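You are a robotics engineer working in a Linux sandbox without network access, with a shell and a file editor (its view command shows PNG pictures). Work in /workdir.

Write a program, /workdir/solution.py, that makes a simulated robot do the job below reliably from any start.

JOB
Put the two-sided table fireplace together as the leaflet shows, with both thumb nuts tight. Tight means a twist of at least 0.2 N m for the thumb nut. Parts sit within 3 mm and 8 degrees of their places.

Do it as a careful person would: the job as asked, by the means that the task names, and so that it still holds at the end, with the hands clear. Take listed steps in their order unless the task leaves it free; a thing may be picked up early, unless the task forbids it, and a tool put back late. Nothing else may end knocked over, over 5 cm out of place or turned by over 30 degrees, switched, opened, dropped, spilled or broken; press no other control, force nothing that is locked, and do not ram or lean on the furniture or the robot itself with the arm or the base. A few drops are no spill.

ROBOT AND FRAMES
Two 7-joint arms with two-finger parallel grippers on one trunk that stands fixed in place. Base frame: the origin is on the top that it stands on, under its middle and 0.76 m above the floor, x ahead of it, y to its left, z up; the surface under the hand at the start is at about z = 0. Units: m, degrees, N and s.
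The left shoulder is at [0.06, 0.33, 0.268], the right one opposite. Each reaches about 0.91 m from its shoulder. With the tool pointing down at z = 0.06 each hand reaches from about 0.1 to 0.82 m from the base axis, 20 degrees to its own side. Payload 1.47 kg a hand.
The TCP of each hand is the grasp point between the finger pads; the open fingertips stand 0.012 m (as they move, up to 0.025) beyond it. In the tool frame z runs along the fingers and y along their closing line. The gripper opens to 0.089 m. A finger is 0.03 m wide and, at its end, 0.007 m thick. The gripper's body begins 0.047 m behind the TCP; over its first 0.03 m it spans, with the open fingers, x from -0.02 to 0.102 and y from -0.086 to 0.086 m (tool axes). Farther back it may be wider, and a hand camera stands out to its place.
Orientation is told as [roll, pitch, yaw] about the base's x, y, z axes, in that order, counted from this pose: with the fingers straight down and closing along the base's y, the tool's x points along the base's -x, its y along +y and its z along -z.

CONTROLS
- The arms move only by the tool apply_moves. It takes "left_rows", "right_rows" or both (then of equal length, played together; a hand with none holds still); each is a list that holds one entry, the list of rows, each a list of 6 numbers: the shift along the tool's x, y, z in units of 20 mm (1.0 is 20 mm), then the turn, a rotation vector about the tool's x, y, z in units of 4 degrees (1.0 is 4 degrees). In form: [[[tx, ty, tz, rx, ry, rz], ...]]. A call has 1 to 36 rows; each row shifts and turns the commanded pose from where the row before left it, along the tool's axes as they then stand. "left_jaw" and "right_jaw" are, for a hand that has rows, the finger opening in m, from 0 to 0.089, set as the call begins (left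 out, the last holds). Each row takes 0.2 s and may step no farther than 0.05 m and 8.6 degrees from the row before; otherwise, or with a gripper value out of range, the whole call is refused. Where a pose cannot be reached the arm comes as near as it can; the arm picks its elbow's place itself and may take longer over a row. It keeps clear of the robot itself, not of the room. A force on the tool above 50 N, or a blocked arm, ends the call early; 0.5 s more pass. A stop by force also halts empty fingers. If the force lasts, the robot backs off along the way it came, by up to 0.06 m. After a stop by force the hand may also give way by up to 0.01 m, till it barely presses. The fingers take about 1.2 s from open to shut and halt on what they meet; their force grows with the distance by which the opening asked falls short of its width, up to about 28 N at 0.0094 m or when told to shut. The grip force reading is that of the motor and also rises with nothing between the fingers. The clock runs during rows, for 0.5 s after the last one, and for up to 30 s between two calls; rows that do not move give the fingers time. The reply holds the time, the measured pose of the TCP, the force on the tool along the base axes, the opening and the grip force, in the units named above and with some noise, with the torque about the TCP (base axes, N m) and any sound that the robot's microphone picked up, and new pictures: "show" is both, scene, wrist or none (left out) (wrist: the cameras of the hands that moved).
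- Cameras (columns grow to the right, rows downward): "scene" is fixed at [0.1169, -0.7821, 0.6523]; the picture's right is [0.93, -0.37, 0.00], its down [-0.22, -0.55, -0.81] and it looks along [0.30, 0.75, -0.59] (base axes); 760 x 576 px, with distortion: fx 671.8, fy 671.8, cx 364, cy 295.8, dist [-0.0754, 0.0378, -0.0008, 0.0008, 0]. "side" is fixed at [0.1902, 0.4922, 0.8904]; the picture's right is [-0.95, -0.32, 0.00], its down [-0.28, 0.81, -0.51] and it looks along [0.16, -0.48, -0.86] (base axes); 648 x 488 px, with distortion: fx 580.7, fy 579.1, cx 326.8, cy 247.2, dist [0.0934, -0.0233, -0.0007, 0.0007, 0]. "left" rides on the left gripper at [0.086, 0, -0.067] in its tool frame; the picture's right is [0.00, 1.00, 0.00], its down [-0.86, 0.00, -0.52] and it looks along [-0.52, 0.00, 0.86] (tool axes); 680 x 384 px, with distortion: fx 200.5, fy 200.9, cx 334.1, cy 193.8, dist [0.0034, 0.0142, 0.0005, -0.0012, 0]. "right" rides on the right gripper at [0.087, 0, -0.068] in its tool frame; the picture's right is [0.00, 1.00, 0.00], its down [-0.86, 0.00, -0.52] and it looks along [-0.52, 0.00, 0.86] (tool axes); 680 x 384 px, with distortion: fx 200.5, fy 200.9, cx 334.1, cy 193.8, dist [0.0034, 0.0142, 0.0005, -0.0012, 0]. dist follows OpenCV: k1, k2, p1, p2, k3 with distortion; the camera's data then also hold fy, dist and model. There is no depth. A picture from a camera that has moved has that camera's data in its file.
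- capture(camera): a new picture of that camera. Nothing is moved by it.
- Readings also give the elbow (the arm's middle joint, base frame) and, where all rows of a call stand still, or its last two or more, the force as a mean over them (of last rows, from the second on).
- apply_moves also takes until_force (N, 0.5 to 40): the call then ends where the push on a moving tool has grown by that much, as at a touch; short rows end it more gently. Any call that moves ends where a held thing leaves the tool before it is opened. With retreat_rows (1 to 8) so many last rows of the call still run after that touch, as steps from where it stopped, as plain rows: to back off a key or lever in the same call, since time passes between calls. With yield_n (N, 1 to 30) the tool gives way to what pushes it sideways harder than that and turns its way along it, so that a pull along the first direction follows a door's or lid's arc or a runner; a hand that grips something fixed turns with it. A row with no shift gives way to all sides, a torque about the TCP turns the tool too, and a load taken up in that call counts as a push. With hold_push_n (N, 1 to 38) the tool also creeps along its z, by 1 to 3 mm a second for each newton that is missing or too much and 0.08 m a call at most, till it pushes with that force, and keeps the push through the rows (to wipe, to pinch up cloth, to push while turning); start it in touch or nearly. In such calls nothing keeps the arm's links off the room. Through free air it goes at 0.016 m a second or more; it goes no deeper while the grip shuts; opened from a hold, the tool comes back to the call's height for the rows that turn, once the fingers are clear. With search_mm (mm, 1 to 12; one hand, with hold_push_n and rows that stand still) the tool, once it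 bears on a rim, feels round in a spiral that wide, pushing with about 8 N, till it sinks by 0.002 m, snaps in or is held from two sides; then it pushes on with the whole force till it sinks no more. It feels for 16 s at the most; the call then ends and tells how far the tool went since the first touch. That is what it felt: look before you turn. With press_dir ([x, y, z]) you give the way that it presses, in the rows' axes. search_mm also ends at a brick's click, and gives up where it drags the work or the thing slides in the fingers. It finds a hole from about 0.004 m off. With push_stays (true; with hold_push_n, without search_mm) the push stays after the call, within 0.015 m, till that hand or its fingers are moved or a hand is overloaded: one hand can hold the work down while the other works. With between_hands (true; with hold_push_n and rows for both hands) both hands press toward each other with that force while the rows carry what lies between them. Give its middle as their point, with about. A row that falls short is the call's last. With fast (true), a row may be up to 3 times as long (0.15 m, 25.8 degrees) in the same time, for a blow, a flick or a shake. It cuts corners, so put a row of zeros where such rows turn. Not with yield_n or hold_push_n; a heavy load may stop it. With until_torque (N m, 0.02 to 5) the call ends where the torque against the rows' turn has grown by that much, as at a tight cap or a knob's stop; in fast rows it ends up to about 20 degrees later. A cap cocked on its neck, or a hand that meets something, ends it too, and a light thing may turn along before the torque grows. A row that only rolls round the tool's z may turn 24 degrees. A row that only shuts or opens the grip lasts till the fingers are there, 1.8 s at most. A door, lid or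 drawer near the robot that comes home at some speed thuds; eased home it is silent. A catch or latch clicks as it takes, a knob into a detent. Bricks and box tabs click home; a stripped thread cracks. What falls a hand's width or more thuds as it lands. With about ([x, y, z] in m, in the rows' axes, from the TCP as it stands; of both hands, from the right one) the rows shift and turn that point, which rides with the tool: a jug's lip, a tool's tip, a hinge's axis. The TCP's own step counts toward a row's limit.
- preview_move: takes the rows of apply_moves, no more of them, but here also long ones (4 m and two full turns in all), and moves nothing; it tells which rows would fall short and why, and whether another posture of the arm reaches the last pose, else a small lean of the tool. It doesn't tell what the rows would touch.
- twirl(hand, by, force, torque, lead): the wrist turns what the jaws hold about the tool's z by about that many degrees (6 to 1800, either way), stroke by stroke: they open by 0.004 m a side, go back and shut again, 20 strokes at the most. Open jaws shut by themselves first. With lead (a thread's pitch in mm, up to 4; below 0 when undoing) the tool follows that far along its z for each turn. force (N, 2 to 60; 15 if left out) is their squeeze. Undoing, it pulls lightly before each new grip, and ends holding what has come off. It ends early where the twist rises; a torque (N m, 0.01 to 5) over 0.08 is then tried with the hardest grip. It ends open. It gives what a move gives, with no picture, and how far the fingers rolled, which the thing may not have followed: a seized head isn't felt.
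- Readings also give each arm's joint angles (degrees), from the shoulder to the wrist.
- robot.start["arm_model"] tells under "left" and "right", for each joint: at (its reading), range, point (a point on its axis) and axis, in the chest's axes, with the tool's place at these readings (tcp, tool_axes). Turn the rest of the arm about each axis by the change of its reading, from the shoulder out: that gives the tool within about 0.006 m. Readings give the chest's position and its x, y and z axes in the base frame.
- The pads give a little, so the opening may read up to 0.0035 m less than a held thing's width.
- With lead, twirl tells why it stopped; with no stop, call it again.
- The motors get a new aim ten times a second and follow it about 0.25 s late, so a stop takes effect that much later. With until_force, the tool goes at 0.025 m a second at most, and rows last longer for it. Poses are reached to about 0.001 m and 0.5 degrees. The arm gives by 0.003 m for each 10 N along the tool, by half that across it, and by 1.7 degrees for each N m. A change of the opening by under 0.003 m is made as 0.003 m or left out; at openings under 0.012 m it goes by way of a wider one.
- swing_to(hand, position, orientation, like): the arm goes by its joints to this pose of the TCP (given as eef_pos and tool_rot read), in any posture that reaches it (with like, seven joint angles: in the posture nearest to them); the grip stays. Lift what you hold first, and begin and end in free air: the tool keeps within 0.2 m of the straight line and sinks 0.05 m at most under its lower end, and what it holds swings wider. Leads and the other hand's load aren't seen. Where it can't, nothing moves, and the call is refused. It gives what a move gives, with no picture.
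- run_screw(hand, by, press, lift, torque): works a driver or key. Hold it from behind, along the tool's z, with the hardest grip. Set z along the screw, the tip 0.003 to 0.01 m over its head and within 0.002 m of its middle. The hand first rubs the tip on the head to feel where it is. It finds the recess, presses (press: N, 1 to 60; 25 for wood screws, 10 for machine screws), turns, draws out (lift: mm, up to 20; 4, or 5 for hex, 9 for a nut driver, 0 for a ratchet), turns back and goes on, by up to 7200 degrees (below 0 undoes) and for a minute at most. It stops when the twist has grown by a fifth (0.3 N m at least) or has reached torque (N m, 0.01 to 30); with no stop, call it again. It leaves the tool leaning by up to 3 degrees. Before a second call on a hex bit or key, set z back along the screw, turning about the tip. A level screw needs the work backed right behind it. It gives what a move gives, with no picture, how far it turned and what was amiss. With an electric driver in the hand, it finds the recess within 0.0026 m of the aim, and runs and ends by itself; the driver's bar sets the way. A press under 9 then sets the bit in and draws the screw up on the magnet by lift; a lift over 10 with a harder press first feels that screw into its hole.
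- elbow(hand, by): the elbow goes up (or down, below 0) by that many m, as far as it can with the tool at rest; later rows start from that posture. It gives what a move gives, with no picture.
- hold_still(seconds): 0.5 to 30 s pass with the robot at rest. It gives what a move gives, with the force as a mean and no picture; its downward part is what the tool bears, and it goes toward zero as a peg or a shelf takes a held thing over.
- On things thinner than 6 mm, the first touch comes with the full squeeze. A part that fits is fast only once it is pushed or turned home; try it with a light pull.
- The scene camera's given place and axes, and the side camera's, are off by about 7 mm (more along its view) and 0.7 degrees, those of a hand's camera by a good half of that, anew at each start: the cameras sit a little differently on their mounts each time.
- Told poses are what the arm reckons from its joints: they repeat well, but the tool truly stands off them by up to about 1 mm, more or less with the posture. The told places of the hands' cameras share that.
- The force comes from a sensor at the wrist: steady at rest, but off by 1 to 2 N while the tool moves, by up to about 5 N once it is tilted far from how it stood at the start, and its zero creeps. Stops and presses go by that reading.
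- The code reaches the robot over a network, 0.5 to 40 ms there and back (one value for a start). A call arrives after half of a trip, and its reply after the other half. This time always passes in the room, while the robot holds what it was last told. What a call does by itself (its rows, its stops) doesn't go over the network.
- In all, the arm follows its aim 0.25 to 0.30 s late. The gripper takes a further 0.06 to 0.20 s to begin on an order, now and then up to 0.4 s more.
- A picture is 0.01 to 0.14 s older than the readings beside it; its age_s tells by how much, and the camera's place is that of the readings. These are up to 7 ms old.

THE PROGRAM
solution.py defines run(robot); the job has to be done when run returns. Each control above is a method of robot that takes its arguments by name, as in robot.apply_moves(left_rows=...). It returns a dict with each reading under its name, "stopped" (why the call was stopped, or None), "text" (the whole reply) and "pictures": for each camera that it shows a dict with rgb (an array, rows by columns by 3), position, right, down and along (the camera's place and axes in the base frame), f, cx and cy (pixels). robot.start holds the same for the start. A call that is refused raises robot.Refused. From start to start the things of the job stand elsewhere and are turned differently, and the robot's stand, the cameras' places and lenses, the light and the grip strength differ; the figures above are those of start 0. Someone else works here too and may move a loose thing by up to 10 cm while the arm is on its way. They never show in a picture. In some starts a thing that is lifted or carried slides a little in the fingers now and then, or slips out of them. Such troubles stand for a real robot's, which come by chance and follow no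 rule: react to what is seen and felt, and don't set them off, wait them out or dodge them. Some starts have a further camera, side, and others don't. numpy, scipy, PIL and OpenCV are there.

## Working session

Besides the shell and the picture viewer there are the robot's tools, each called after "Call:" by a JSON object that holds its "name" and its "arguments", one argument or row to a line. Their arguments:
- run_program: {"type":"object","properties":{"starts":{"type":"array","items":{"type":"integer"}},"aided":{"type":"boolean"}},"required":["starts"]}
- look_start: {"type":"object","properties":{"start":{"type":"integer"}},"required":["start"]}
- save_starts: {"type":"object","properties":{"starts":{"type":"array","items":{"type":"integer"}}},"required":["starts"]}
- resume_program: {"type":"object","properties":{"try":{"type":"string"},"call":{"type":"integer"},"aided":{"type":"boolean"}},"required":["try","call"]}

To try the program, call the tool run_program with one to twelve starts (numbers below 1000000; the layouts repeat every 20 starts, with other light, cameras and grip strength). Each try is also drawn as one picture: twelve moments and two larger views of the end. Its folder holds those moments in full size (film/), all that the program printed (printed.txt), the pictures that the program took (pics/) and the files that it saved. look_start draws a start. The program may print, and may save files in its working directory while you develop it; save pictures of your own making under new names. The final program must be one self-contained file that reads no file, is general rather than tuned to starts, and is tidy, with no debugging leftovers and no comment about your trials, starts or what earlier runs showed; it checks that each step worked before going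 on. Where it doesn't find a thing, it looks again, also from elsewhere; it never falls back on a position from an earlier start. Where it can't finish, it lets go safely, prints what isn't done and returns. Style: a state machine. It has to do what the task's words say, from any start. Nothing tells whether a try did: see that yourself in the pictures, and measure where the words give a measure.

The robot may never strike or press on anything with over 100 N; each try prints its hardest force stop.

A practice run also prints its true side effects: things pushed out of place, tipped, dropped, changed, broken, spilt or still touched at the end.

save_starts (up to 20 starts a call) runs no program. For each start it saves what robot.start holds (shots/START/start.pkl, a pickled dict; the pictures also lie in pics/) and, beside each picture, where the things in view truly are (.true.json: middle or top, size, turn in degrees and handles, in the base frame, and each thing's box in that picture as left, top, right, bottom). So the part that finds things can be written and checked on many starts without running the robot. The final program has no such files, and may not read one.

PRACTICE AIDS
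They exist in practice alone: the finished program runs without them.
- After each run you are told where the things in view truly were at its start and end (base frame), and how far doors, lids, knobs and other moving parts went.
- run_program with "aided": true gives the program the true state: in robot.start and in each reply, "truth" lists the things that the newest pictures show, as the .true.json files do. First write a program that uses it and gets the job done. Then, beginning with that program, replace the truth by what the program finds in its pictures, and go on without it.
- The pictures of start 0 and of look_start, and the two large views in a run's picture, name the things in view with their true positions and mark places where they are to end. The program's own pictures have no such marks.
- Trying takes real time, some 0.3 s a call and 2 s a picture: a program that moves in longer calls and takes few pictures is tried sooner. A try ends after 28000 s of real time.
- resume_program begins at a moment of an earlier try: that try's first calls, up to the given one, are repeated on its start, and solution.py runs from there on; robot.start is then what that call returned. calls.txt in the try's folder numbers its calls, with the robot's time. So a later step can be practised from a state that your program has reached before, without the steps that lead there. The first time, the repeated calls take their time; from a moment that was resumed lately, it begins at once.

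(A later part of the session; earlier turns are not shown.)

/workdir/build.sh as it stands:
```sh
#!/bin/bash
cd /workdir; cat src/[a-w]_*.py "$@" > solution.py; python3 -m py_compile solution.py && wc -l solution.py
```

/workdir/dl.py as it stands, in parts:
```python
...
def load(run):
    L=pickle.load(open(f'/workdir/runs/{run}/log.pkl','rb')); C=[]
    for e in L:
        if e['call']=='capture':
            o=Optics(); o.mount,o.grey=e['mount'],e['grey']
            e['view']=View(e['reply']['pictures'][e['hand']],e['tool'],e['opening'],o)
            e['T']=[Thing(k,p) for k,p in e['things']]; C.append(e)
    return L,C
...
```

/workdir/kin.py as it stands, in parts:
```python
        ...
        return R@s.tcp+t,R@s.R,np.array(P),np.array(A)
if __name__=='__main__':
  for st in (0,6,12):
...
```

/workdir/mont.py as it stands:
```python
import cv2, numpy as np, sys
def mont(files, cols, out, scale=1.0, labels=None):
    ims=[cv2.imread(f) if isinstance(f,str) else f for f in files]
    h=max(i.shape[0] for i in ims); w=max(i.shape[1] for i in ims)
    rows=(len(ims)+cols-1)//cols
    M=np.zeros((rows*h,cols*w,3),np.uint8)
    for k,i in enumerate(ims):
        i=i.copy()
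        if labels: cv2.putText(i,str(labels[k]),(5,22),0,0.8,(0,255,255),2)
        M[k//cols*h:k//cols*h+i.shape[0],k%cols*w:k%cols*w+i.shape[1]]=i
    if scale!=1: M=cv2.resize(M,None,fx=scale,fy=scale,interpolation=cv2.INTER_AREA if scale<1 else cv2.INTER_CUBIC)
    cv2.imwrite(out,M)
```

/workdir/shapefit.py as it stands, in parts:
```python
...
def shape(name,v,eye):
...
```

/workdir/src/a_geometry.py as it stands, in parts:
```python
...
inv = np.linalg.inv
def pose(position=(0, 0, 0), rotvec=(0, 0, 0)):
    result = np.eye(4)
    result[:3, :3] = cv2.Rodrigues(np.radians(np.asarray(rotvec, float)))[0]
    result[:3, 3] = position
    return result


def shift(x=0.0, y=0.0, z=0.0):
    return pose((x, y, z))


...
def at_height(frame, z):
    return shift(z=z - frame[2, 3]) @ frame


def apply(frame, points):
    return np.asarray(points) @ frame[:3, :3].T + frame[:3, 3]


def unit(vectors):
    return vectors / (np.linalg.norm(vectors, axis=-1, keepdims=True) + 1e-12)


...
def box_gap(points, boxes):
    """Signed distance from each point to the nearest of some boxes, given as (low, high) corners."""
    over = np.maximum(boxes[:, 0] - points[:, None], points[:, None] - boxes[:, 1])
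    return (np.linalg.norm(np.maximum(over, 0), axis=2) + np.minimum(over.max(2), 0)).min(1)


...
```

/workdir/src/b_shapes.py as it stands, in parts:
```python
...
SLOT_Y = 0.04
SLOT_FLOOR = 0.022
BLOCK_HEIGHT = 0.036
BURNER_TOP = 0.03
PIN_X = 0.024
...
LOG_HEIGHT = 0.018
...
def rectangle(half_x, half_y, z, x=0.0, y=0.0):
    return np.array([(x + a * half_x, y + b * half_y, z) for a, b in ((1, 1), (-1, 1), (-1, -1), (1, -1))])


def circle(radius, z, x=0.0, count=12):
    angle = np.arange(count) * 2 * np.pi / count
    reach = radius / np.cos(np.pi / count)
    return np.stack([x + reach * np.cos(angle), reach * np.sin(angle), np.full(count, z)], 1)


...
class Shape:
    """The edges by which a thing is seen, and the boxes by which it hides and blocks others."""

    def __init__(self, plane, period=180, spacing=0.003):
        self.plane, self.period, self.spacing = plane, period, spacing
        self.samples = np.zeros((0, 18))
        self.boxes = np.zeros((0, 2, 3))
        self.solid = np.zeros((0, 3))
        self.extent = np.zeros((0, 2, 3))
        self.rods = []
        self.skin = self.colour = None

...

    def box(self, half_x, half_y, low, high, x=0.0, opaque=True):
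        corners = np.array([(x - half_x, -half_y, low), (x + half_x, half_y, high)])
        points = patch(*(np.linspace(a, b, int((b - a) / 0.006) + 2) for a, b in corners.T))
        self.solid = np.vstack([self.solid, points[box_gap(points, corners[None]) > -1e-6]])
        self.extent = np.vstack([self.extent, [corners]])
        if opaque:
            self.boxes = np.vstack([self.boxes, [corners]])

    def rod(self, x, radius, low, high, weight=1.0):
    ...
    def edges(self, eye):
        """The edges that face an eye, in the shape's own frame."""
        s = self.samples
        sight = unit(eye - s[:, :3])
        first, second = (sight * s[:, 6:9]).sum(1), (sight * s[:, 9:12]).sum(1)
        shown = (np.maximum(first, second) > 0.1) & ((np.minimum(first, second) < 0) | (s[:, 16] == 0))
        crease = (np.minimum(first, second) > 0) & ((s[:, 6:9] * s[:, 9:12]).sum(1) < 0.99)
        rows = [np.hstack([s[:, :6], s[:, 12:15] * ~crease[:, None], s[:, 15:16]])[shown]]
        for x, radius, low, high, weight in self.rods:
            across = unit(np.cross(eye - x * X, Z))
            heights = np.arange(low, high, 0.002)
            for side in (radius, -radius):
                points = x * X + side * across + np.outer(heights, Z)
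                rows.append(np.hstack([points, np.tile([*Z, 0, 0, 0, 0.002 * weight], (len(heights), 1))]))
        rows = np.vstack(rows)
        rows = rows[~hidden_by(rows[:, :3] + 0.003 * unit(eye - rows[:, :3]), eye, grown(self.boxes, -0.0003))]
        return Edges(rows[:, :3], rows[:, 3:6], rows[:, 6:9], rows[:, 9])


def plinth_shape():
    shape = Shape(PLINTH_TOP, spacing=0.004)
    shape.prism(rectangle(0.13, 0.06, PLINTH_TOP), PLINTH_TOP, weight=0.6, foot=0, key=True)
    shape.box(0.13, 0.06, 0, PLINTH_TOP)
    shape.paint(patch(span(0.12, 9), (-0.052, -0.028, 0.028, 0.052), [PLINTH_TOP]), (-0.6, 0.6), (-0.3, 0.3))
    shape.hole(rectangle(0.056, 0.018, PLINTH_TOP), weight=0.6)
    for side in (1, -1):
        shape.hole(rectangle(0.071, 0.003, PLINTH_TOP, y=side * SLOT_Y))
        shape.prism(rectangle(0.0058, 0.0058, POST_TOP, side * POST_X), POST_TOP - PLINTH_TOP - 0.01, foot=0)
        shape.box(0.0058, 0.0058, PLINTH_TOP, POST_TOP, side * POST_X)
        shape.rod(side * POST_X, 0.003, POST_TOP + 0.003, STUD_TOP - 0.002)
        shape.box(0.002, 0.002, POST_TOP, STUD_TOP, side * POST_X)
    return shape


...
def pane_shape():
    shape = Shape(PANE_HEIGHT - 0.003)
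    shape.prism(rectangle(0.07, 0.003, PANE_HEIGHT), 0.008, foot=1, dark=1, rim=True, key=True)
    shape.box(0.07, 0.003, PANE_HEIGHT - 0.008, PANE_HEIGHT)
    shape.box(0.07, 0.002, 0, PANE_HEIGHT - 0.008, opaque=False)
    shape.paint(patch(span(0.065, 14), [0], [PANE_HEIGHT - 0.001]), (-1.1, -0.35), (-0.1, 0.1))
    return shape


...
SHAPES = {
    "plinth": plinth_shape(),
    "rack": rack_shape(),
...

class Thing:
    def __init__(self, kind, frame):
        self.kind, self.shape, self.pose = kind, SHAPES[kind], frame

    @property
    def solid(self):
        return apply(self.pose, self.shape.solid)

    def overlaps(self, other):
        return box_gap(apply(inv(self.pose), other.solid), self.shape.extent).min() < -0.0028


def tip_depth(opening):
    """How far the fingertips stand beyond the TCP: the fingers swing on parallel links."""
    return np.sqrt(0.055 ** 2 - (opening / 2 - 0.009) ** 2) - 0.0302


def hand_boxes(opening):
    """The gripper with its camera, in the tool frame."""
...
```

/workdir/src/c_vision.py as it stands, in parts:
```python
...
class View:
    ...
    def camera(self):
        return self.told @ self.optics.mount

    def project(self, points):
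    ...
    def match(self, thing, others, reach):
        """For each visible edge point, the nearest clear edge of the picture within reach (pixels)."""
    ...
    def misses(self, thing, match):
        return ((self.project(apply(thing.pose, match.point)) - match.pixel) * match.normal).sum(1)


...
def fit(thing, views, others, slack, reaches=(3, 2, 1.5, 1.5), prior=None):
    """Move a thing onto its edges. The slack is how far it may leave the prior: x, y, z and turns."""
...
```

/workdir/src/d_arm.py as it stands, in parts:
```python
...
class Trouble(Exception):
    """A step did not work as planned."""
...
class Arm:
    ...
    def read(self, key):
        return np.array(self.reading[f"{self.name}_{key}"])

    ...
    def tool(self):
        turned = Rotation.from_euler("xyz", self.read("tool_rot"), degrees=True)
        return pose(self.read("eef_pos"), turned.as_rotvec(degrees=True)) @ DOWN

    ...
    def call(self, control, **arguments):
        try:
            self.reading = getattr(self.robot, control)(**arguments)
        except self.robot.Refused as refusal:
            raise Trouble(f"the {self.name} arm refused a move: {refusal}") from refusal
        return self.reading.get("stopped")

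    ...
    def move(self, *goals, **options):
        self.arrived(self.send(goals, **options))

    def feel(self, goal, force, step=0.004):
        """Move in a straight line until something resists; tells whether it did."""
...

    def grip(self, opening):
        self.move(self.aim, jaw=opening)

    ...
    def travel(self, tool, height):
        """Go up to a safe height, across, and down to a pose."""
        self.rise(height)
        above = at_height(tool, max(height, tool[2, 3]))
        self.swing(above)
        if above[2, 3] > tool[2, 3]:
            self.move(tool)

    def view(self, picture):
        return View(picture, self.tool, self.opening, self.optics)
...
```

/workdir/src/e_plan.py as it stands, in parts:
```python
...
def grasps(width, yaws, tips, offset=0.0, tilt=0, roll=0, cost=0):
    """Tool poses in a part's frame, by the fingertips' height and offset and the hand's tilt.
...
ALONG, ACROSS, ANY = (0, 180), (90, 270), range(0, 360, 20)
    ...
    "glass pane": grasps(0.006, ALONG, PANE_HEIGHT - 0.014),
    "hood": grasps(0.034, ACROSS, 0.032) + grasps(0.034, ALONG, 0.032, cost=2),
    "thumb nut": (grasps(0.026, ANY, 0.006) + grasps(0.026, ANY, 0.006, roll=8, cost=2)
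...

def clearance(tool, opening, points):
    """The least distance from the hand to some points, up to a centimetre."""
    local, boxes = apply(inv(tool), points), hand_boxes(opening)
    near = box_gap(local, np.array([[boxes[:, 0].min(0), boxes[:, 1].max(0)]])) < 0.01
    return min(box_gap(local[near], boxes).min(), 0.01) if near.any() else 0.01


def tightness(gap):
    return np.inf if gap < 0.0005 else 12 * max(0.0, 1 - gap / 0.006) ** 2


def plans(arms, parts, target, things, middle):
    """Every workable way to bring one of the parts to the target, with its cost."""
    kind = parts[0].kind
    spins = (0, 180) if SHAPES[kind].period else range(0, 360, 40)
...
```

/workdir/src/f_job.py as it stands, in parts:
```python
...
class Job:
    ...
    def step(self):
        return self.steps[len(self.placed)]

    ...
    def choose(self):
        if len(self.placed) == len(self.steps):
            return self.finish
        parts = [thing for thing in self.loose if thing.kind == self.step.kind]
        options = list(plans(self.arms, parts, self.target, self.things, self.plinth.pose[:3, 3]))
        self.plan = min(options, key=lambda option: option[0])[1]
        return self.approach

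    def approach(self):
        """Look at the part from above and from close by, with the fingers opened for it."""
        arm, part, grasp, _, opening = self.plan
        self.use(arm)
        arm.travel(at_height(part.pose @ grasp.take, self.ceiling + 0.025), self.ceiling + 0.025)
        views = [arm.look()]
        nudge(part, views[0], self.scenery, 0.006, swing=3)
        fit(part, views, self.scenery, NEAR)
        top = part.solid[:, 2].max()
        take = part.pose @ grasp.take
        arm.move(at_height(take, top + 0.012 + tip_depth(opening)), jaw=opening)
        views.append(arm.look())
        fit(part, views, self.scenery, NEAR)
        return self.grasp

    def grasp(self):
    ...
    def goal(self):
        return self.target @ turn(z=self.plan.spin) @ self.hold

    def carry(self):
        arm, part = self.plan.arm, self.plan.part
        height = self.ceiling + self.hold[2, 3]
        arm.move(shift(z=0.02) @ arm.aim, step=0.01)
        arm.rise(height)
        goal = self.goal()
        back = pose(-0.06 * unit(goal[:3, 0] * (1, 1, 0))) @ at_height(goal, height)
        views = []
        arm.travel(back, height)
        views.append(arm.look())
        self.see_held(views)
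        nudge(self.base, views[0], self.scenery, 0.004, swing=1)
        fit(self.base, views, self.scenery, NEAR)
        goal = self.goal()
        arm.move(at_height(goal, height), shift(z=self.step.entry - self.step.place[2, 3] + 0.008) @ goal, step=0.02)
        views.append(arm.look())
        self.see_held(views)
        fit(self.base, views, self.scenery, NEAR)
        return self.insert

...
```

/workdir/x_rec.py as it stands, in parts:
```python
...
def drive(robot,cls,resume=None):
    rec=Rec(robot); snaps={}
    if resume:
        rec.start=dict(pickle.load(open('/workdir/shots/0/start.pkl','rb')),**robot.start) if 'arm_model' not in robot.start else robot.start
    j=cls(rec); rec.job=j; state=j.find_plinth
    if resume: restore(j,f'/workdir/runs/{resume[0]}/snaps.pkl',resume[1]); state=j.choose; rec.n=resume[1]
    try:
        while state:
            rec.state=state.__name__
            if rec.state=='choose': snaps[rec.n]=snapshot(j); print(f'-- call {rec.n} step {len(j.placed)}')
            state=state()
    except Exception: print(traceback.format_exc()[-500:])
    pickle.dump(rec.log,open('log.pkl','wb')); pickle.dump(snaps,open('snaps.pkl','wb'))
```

View /workdir/v/m.png

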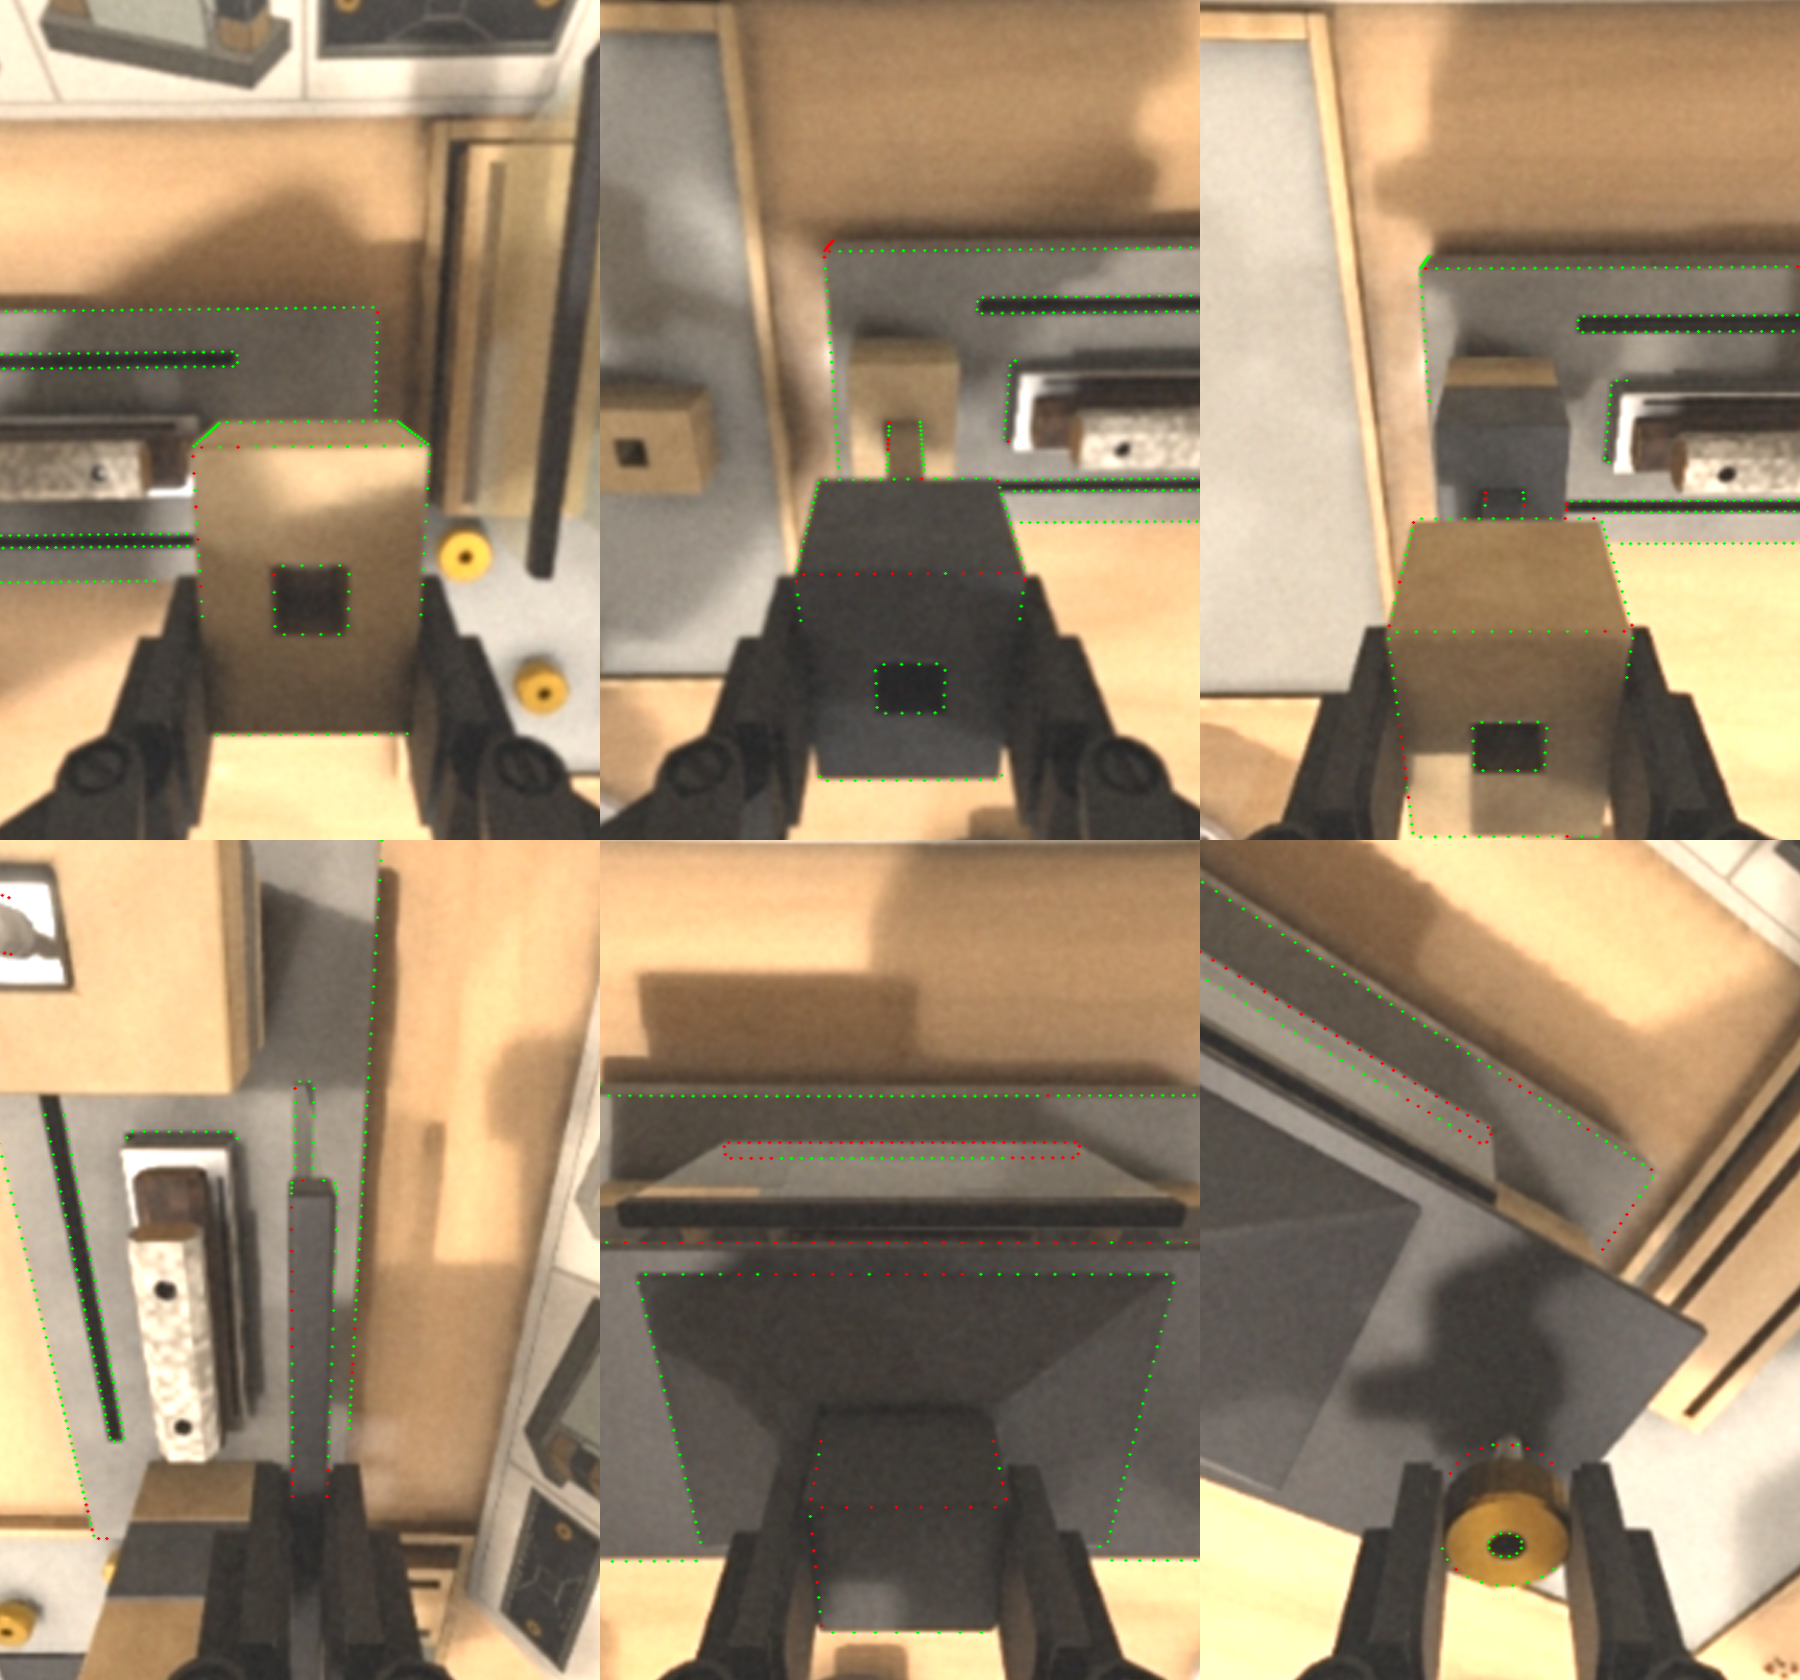

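```bash
cd /workdir && python3 - <<'E'
p='src/b_shapes.py'; s=open(p).read()
s=s.replace("SLOT_FLOOR = 0.022","SLOT_FLOOR = 0.021")
s=s.replace("x=0.0, opaque=True):","x=0.0):").replace('''        self.extent = np.vstack([self.extent, [corners]])
        if opaque:
            self.boxes = np.vstack([self.boxes, [corners]])
''','''        self.boxes = np.vstack([self.boxes, [corners]])
''').replace("        self.extent = np.zeros((0, 2, 3))\n","").replace("self.shape.extent","self.shape.boxes").replace("PANE_HEIGHT - 0.008, opaque=False)","PANE_HEIGHT - 0.008)")
open(p,'w').write(s)
p='src/e_plan.py'; s=open(p).read()
a=s.index('def clearance('); b=s.index('def tightness')
s=s[:a]+'''def clearance(tool, opening, points):
    """The least distance from the hand to some points as it comes straight down to a pose, up to a centimetre."""
    boxes, least = hand_boxes(opening), 0.01
    boxes = np.where((boxes[:, 1, 2] < -0.02)[:, None, None], boxes + np.outer((-0.004, 0.004), Y), boxes)
    bounds = np.array([[boxes[:, 0].min(0), boxes[:, 1].max(0)]])
    for height in np.arange(0, 0.16, 0.03):
        local = apply(inv(shift(z=height) @ tool), points)
        near = local[((local > bounds[0, 0] - least) & (local < bounds[0, 1] + least)).all(1)]
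        if len(near):
            least = min(least, box_gap(near, boxes).min())
    return least


'''+s[b:]
s=s.replace("grasps(0.034, ACROSS, 0.032) + grasps(0.034, ALONG, 0.032, cost=2)","grasps(0.036, ACROSS, 0.032) + grasps(0.036, ALONG, 0.032, cost=2)")
open(p,'w').write(s)
p='src/d_arm.py'; s=open(p).read()
s=s.replace('''    def grip(self''','''    def ease(self, goal):
        """Move near other things, slowly enough to stop at an unforeseen touch."""
        if self.feel(goal, 4):
            raise Trouble(f"the {self.name} hand met something on its way")

    def grip(self''').replace('''            self.move(tool)

    def view''','''            self.ease(tool)

    def view''')
open(p,'w').write(s)
p='src/f_job.py'; s=open(p).read()
s=s.replace("        arm.move(at_height(take, top + 0.012 + tip_depth(opening)), jaw=opening)\n","        arm.move(at_height(take, arm.aim[2, 3]), jaw=opening)\n        arm.ease(at_height(take, top + 0.012 + tip_depth(opening)))\n")
s=s.replace("        arm.move(at_height(goal, height), shift(z=self.step.entry - self.step.place[2, 3] + 0.008) @ goal, step=0.02)\n","        arm.move(at_height(goal, height), step=0.02)\n        arm.ease(shift(z=self.step.entry - self.step.place[2, 3] + 0.008) @ goal)\n")
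open(p,'w').write(s)
E
cat > x_probe.py <<'E'
class Probe(Job):
    def insert(s):
        a=s.plan.arm; goal=s.goal(); rise=s.step.entry-s.step.place[2,3]; nut=s.step.kind=='thumb nut'
        h0=s.hold; ang=len(s.placed)*2.4; off=shift(*(.0015*np.array([np.cos(ang),np.sin(ang)])))
        a.move(off@shift(z=rise+.003)@goal); top=a.aim
        a.feel(at_height(a.aim,goal[2,3]-.012),4)
        rel=lambda: np.round((a.tool[:3,3]-goal[:3,3])*1e3,1).tolist()
        line=f'{s.step.kind[:9]} {a.name[0]} {rel()}'
        inn=lambda: a.tool[2,3]-goal[2,3]<(.006 if not nut else rise+.002)
        if not inn():
            t0=a.reading['t']; a.call('apply_moves',**{a.name+'_rows':[[[0]*6]*2]},hold_push_n=5,search_mm=3,press_dir=(-a.tool[2,:3]).tolist()); a.aim=a.tool
            line+=f" S {a.reading['t']-t0:.0f}s {rel()} F{a.read('ft_force').tolist()} {a.reading['stopped']} "+str({k:v for k,v in a.reading.items() if not k.startswith(('left','right','chest','t','pic','stopped'))})
            a.move(shift(z=.001)@a.aim); a.feel(at_height(a.aim,goal[2,3]-.012),4); line+=f' {rel()}'
        for k,(dx,dy) in enumerate([(r*np.cos(t),r*np.sin(t)) for r in(.0004,.001,.0015,.002) for t in np.arange(6)*np.pi/3+r*1e3]):
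            if inn(): break
            a.move(at_height(a.aim,a.aim[2,3]+.003)); a.move(shift(dx,dy)@at_height(goal,a.aim[2,3])); a.feel(at_height(a.aim,goal[2,3]-.012),4); line+='.'
        else: print(line); raise Trouble('no')
        if nut:
            print(line,rel()); s.steps=s.steps[:len(s.placed)+1]; return s.release
        a.move(shift(z=.002)@a.aim); mid=a.aim; res=[]
        for ax in (0,1):
            d=unit(goal[:3,ax]*(1,1,0)); e=[]
            for sg in(1,-1,1,-1):
                a.feel(pose(sg*d*.004)@mid,1.2,step=.0003); e.append((a.tool[:3,3]-goal[:3,3])@d*1e3)
            res.append((d,np.mean(e),np.mean(e[::2])-np.mean(e[1::2]))); mid=pose(d*(np.mean(e)/1e3-(mid[:3,3]-goal[:3,3])@d))@mid; a.move(mid)
        a.feel(at_height(a.aim,goal[2,3]-.012),3)
        s.robot.log.append(dict(call='truth',n=s.robot.n,step=len(s.placed),state='',goal=goal,spin=s.plan.spin,grasp=s.plan.grasp.hold,true=goal[:3,3]+sum(d*m/1e3 for d,m,w in res)+Z*(a.tool[2,3]-goal[2,3])))
        print(line,'centre',[round(float(m),1) for d,m,w in res],'play',[round(float(w),1) for d,m,w in res],'z',rel()[2])
        return s.release
def run(robot): drive(robot,Probe)
E
sed -i "s/; print(f'-- call {rec.n} step {len(j.placed)}')/; print(f'[{rec.n}]',end='')/" x_rec.py
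./build.sh x_rec.py x_probe.py
```

```text
1205 solution.py
```

Call:
{"name": "run_program", "arguments": {
  "starts": [3,10]
}}

```text
start 3: the program ran to its end; ended at 601 s after 319 calls; force stops 0; side effects: none; picture: runs/008_start3/film.png
truly, at the start (base frame, m): burner middle [0.458, 0.183, 0.035], turned -88.0 degrees; brown log middle [0.516, 0.183, 0.014], turned -92.0 degrees; white log middle [0.295, -0.27, 0.014], turned 0.0 degrees; sandstone block middle [0.26, 0.231, 0.023], turned -2.0 degrees; sandstone block middle [0.4, 0.135, 0.023], turned -1.0 degrees; slate block middle [0.26, 0.135, 0.023], turned 0.0 degrees; slate block middle [0.33, 0.231, 0.023], turned 1.0 degrees; sandstone block middle [0.4, 0.231, 0.023], turned 2.0 degrees; sandstone block middle [0.329, 0.115, 0.023], turned -41.0 degrees; glass pane middle [0.465, -0.265, 0.066], turned 0.0 degrees; glass pane middle [0.465, -0.307, 0.066], turned 0.0 degrees; fireplace hood middle [0.39, -0.405, 0.029], turned 0.0 degrees; thumb nut middle [0.291, -0.329, 0.013], turned -80.0 degrees; thumb nut middle [0.357, -0.315, 0.013], turned 84.0 degrees; kettle lid middle [0.534, 0.396, 0.215], turned to -0.0 degrees (shut 0.0, open 82.0); fireplace parts tray middle [0.39, 0.183, 0.006], turned -90.0 degrees
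truly, at the end (base frame, m): burner middle [0.42, -0.084, 0.05], turned -91.0 degrees; brown log middle [0.42, -0.085, 0.059], turned -90.0 degrees; white log middle [0.42, -0.083, 0.077], turned -91.0 degrees; sandstone block middle [0.256, 0.228, 0.023], turned -7.0 degrees; sandstone block middle [0.42, 0.016, 0.054], turned 90.0 degrees; slate block middle [0.42, -0.185, 0.09], turned 90.0 degrees; slate block middle [0.419, 0.016, 0.09], turned 90.0 degrees; sandstone block middle [0.419, -0.184, 0.054], turned 89.0 degrees; sandstone block middle [0.42, -0.185, 0.126], turned 89.0 degrees; glass pane middle [0.465, -0.265, 0.066], turned 0.0 degrees; glass pane middle [0.465, -0.307, 0.066], turned 0.0 degrees; fireplace hood middle [0.39, -0.405, 0.029], turned 0.0 degrees; thumb nut middle [0.291, -0.329, 0.013], turned -80.0 degrees; thumb nut middle [0.357, -0.315, 0.013], turned 84.0 degrees; fireplace parts tray middle [0.39, 0.183, 0.006], turned -90.0 degrees; water jug middle [0.29, 0.47, 0.105], turned 110.0 degrees
truly, parts that move: kettle lid turns from 0 (shut) to 82 (open) degrees: -0 at the start, -0 to -0 on the way, -0 at the end
[23]burner l [1.0, -0.3, 1.2] centre [0.7, -0.5] play [0.7, 1.0] z 1.0
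[57]brown log l [-1.1, 0.9, 0.9] centre [-0.2, 0.9] play [1.6, 2.2] z 1.2
[89]white log r [0.1, -1.1, 16.5] S 18s [-0.1, 0.9, 4.6] F[0.1, -0.6, 5.3] None {} [0.0, 0.8, 4.7] centre [1.1, 0.1] play [2.3, 2.8] z 4.7
[126]sandstone l [1.4, -0.0, 87.8] S 10s [0.2, -1.6, 9.6] F[-0.6, -0.8, -1.1] None {} [0.2, -1.9, 7.1]... centre [0.2, 0.2] play [-0.0, -0.0] z 4.0
[172]sandstone l [-0.8, -0.3, -0.4] centre [-0.7, 0.8] play [1.0, 1.0] z -0.1
[204]slate blo l [0.6, -1.2, 68.6] S 9s [-0.5, 0.3, -0.7] F[-0.3, 0.0, -1.8] stopped in row 2 (left hand): it sank and bears again, or is held from two sides; the commanded pose is now the measured one {} [-0.7, -0.2, -0.4] centre [-1.1, 0.3] play [1.2, 1.2] z -0.6
[239]slate blo l [-0.6, 0.9, 68.4] S 9s [-1.0, -0.6, -0.8] F[0.0, -0.7, 2.3] None {} [-2.1, -0.5, -0.7] centre [-1.8, 1.0] play [0.1, 0.8] z -0.4
[274]sandstone l [-0.8, -1.0, 31.7] S 5s [-1.5, -0.7, -0.8] F[0.0, -0.1, -0.4] stopped in row 2 (left hand): it sank and bears again, or is held from two sides; the commanded pose is now the measured one {} [-1.5, -0.7, -0.8] centre [-1.1, 0.3] play [1.0, 1.0] z -0.6
[309]f.aim, z), **options)
    ~~~~~~~~~^^^^^^^^^^^^^^^^^^^^^^^^^^^^^^^^^^^
  File "solution.py", line 794, in move
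    self.arrived(self.send(goals, **options))
    ~~~~~~~~~~~~^^^^^^^^^^^^^^^^^^^^^^^^^^^^^
  File "solution.py", line 763, in arrived
    raise Trouble(f"the {self.name} hand did not get where it was sent ({stopped})")
<run_path>.Trouble: the left hand did not get where it was sent (stopped in row 1 (left hand): the held thing left the tool; the commanded pose is now the measured one)

start 10: the program ran to its end; ended at 849 s after 496 calls; force stops 0; side effects: fire pane is still touched; picture: runs/008_start10/film.png
truly, at the start (base frame, m): burner middle [0.473, 0.329, 0.035], turned -89.0 degrees; brown log middle [0.516, 0.333, 0.014], turned -92.0 degrees; white log middle [0.295, -0.12, 0.014], turned 0.0 degrees; sandstone block middle [0.26, 0.381, 0.023], turned -2.0 degrees; sandstone block middle [0.4, 0.285, 0.023], turned -1.0 degrees; slate block middle [0.26, 0.285, 0.023], turned 0.0 degrees; slate block middle [0.33, 0.381, 0.023], turned 1.0 degrees; sandstone block middle [0.4, 0.381, 0.023], turned 2.0 degrees; sandstone block middle [0.33, 0.285, 0.023], turned 3.0 degrees; glass pane middle [0.465, -0.116, 0.066], turned 0.0 degrees; glass pane middle [0.465, -0.158, 0.066], turned 0.0 degrees; fireplace hood middle [0.39, -0.255, 0.029], turned 0.0 degrees; thumb nut middle [0.262, -0.169, 0.013], turned 90.0 degrees; thumb nut middle [0.332, -0.169, 0.013], turned 90.0 degrees; kettle lid middle [0.534, 0.546, 0.215], turned to -0.0 degrees (shut 0.0, open 82.0); fireplace plinth middle [0.42, 0.065, 0.078], turned -90.0 degrees
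truly, at the end (base frame, m): burner middle [0.42, 0.065, 0.05], turned -90.0 degrees; brown log middle [0.42, 0.065, 0.059], turned -90.0 degrees; white log middle [0.421, 0.066, 0.077], turned 90.0 degrees; sandstone block middle [0.421, 0.165, 0.126], turned 90.0 degrees; sandstone block middle [0.42, -0.035, 0.054], turned 90.0 degrees; slate block middle [0.42, 0.165, 0.09], turned -90.0 degrees; slate block middle [0.421, -0.035, 0.09], turned 90.0 degrees; sandstone block middle [0.42, -0.036, 0.126], turned 90.0 degrees; sandstone block middle [0.42, 0.165, 0.054], turned 90.0 degrees; glass pane middle [0.38, 0.061, 0.09], turned -90.0 degrees; glass pane middle [0.46, 0.065, 0.081], turned -90.0 degrees; fireplace hood middle [0.39, -0.255, 0.029], turned 0.0 degrees; thumb nut middle [0.262, -0.169, 0.013], turned 90.0 degrees; thumb nut middle [0.332, -0.169, 0.013], turned 90.0 degrees; fireplace plinth middle [0.42, 0.065, 0.078], turned -90.0 degrees; leaflet middle [0.662, 0.05, 0.133], turned -91.0 degrees
truly, parts that move: kettle lid turns from 0 (shut) to 82 (open) degrees: -0 at the start, -0 to -0 on the way, -0 at the end
hand): it sank and bears again, or is held from two sides; the commanded pose is now the measured one {} [0.1, 0.6, -1.5] centre [-0.7, 0.3] play [1.2, 1.1] z -1.6
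[61]brown log l [-1.2, 0.8, 30.8] S 9s [0.4, -2.5, 1.6] F[-0.6, 0.2, 1.2] stopped in row 2 (left hand): it sank and bears again, or is held from two sides; the commanded pose is now the measured one {} [0.5, -2.6, 1.4] centre [0.9, 0.7] play [2.8, 2.3] z 1.2
[96]white log r [0.6, -1.4, 12.2] S 10s [-2.0, 1.7, 0.8] F[0.1, 0.2, 0.9] stopped in row 2 (right hand): it sank and bears again, or is held from two sides; the commanded pose is now the measured one {} [-2.0, 2.1, 0.8] centre [1.2, -0.5] play [1.8, 2.8] z 0.5
[133]sandstone l [0.7, 0.8, 105.4] S 9s [-1.3, 0.4, 27.9] F[-2.9, -0.3, -0.5] None {} [-1.5, -0.4, 26.0]........ centre [-0.4, 0.1] play [1.2, 1.1] z -0.2
[194]sandstone l [-1.2, -0.5, -0.4] centre [-0.9, -0.4] play [1.1, 1.2] z -0.4
[226]slate blo l [0.9, -1.2, 70.3] S 10s [-1.1, 0.3, 0.1] F[-0.2, -0.7, -0.9] stopped in row 2 (left hand): it sank and bears again, or is held from two sides; the commanded pose is now the measured one {} [-0.8, -0.2, 0.3] centre [-1.3, -0.1] play [1.1, 1.2] z 0.1
[261]slate blo l [0.2, 0.3, 70.7] S 9s [0.3, -0.3, 2.0] F[0.1, -0.7, 3.7] None {} [-0.6, -0.2, 1.8] centre [-0.5, 0.6] play [0.1, 0.8] z 2.3
[296]sandstone l [-0.4, -0.7, 32.6] S 6s [-0.7, -0.4, -0.0] F[0.1, -0.4, -1.1] stopped in row 2 (left hand): it sank and bears again, or is held from two sides; the commanded pose is now the measured one {} [-0.4, -0.6, 0.1] centre [-0.9, 0.0] play [1.1, 0.6] z -0.1
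[331]sandstone l [1.8, 0.2, 33.1] S 7s [-0.5, -1.0, -1.0] F[-0.2, -0.5, 0.9] stopped in row 2 (left hand): it sank and bears again, or is held from two sides; the commanded pose is now the measured one {} [-0.3, -1.2, -1.0] centre [-0.8, 0.8] play [1.3, 1.0] z -0.7
[367]glass pan r [-0.7, 0.2, 14.5] S 5s [1.8, -1.0, -1.9] F[0.2, -0.3, -1.4] stopped in row 2 (right hand): it sank and bears again, or is held from two sides; the commanded pose is now the measured one {} [2.1, -0.6, -1.8] centre [-1.1, 1.8] play [1.8, 1.6] z -1.5
[404]glass pan r [1.7, -1.4, 16.4] S 17s [-2.3, -1.3, 10.5] F[1.8, -1.7, 1.9] None {} [-2.9, 0.2, 10.8]........................
Traceback (most recent call last):
  File "solution.py", line 1173, in drive
    state=state()
  File "solution.py", line 1192, in insert
    else: print(line); raise Trouble('no')
                       ^^^^^^^^^^^^^^^^^^^
<run_path>.Trouble: no
```

```bash
cd /workdir
python3 - <<'E'
p='src/b_shapes.py'; s=open(p).read()
s=s.replace("def __init__(self, plane, period=180, spacing=0.003):\n        self.plane, self.period, self.spacing = plane, period, spacing","def __init__(self, plane, period=180, spacing=0.003, bevel=0.0):\n        self.plane, self.period, self.spacing, self.bevel = plane, period, spacing, bevel")
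s=s.replace('''        crease = (np.minimum(first, second) > 0) & ((s[:, 6:9] * s[:, 9:12]).sum(1) < 0.99)
        rows = [np.hstack([s[:, :6], s[:, 12:15] * ~crease[:, None], s[:, 15:16]])[shown]]
''','''        bend, between = (s[:, 6:9] * s[:, 9:12]).sum(1)[:, None], s[:, 6:9] + s[:, 9:12]
        crease = (np.minimum(first, second) > 0)[:, None] & (bend < 0.99)
        outward = unit(np.cross(s[:, 3:6], sight))
        outward = np.where(crease, unit(between), outward * np.sign((outward * between).sum(1))[:, None])
        points = s[:, :3] + self.bevel * (bend < 0.99) * (outward - between / (1 + bend))
        rows = [np.hstack([points, s[:, 3:6], s[:, 12:15] * ~crease, s[:, 15:16]])[shown]]
''')
open(p,'w').write(s)
E
cat > t12.py <<'E'
# shape parameter fit on close-ups: python3 t12.py kind
exec(open('dl.py').read())
import re
RUNS=['007_start0','008_start3','008_start10']
D={}
for r in RUNS:
    L,C=load(r)
    for i,e in enumerate(C):
        if e['state'] in('approach','carry') and i and C[i-1]['state']==e['state'] and C[i-1]['step']==e['step']:
            k=e['part']; v=e['view']
            if e['state']=='carry': t=Thing(k,e['tool']@inv(e['hold'])); O=[]
            else:
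                t=min([t for t in e['T'] if t.kind==k],key=lambda t:np.linalg.norm((t.pose-e['tool'])[:2,3])); O=[o for o in e['T'] if o is not t]
            D.setdefault(k.split()[-1],[]).append((t,v,O,e['state']))
def score(kind,shapes):
    out=[];zs=[]
    for t,v,O,st in D[kind]:
        u=Thing(t.kind,t.pose); u.shape=shapes[t.kind]
        fit(u,[v],O,(.005,.005,.005,.1,.1,1),(2,1.5))
        m=v.match(u,O,1.5); out.append((m.weight*m.found*np.exp(-(v.misses(u,m)/.7)**2)).sum()/(m.weight.sum()+10))
        if st=='approach': zs.append(u.pose[2,3]*1e3-5)
    return np.mean(out),np.mean(zs),np.std(zs)
SRC=open('src/b_shapes.py').read()
def build(subs):
    s=SRC
    for a,b in subs: assert a in s,a; s=s.replace(a,b)
    a=s.index('def plinth_shape'); g=dict(globals()); exec(s[a:s.index('class Thing')].replace('"plinth": plinth_shape(),',''),g); return g['SHAPES']
def opt(kind,templ,x,steps,rounds=2):
    f=lambda x: score(kind,build([(a,b.format(*x)) for a,b in templ]))
    best=f(x); print(kind,'start',np.round(best,3))
    for rd in range(rounds):
        for i in range(len(x)):
            for sg in(1,-1):
                moved=False
                while True:
                    y=list(x); y[i]=round(y[i]+sg*steps[i]/(1+(rd>0)),6); sc=f(y)
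                    if sc[0]>best[0]+2e-4: x,best,moved=y,sc,True
                    else: break
                if moved: break
    print(kind,[round(v*1e3,2) for v in x],np.round(best,3))
if __name__=='__main__': exec(open(sys.argv[1]).read())
E
cat > o1.py <<'E'
opt('block',[("Shape(BLOCK_HEIGHT)","Shape(BLOCK_HEIGHT,bevel={0})"),("rectangle(0.0067, 0.0067","rectangle({1}, {1}"),("rectangle(0.0279, 0.0199, BLOCK_HEIGHT), BLOCK_HEIGHT","rectangle({2}, {3}, BLOCK_HEIGHT), BLOCK_HEIGHT")],[.0008,.0067,.028,.02],[.0004,.0002,.0002,.0002])
opt('burner',[("Shape(BURNER_TOP)","Shape(BURNER_TOP,bevel={0})"),("rectangle(0.0464, 0.001, BURNER_TOP, y=side * 0.0136)","rectangle({1}, {2}, BURNER_TOP, y=side * {3})"),("rectangle(0.0549, 0.017,","rectangle(0.055, 0.017,"),("PIN_X, 0.002,","PIN_X, {4},")],[.0008,.0464,.001,.0136,.002],[.0004,.0004,.0002,.0002,.0002])
E
cat > o2.py <<'E'
opt('log',[("Shape(LOG_HEIGHT - 0.003)","Shape(LOG_HEIGHT - 0.003,bevel={0})"),("[(0, 0.01, 0.0045), (0, 0.0055, 0.009), (0, -0.0055, 0.009), (0, -0.01, 0.0045)]","[(0, {1}, {2}), (0, {3}, 0.009), (0, -{3}, 0.009), (0, -{1}, {2})]"),("circle(0.0029,","circle({4},"),("a - half * X, a + half * X","a - half * X, a + half * X"),("a + half * end, b + half * end","a + (half+{5}) * end, b + (half+{5}) * end"),("LOG_HEIGHT, side * PIN_X)","LOG_HEIGHT, side * {6})")],[.0,.01,.0045,.0055,.0029,0,.024],[.0004,.0002,.0006,.0006,.0002,.0003,.0003])
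E
(python3 t12.py o1.py > v/o1.txt 2>&1 &) ; python3 t12.py o2.py; sleep 45; cat v/o1.txt
cat > t9.py <<'E'
exec(open('dl.py').read())
L,C=load('008_start10'); L7,C7=load('007_start0')
ims=[]
def crop(e,p,h=30,k=8,g=1.2):
    u=e['view'].project(np.array([p]))[0].astype(int); im=np.clip(e['reply']['pictures'][e['hand']]['rgb'][:,:,::-1]*g,0,255).astype('u1')
    return cv2.resize(im[max(u[1]-h,0):u[1]+h,u[0]-h:u[0]+h],None,fx=k,fy=k,interpolation=cv2.INTER_CUBIC)
e=[c for c in C if c['step']==5 and c['state']=='carry'][0]; ims.append(crop(e,apply(e['T'][0].pose,(.1,0,.148))))
e=C[0]; ims.append(crop(e,apply(e['T'][0].pose,(-.1,0,.145)))); e=C[2]; ims.append(crop(e,apply(e['T'][0].pose,(.1,0,.145))))
e=[c for c in C7 if c['step']==12 and c['state']=='carry'][0]; ims.append(crop(e,apply(e['T'][0].pose,(-.1,0,.15)) if 0 else (.42,-.136,.15),g=1.8)); ims.append(crop(e,(e['tool']@inv(e['hold']))[:3,3]+.01*Z,g=1.8))
e=[c for c in C7 if c['step']==12 and c['state']=='approach'][1]; ims.append(crop(e,(.29,-.26,.013)))
e=[c for c in C7 if c['step']==9 and c['state']=='carry'][0]; b=e['tool']@inv(e['hold']); ims.append(crop(e,min([apply(b,(s*.07,0,.11)) for s in(1,-1)],key=lambda p:np.linalg.norm(p-e['view'].camera[:3,3])),g=1.8))
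e=[c for c in C7 if c['step']==11 and c['state']=='carry'][0]; ims.append(crop(e,(.42,-.136,.15)))
mont(ims,4,'v/m.png')
E
python3 t9.py
```

```text
log start [0.69 1.21 0.21]
log [0.8, 10.1, 4.2, 6.1, 3.1, 0.3, 24.0] [0.73 0.91 0.36]
block start [0.72 0.23 0.37]
block [1.2, 6.7, 28.0, 19.9] [0.72 0.87 0.4 ]
burner start [ 0.7  -0.34  0.13]
burner [0.6, 46.4, 1.0, 13.6, 2.6] [ 0.74 -0.41  0.12]
```

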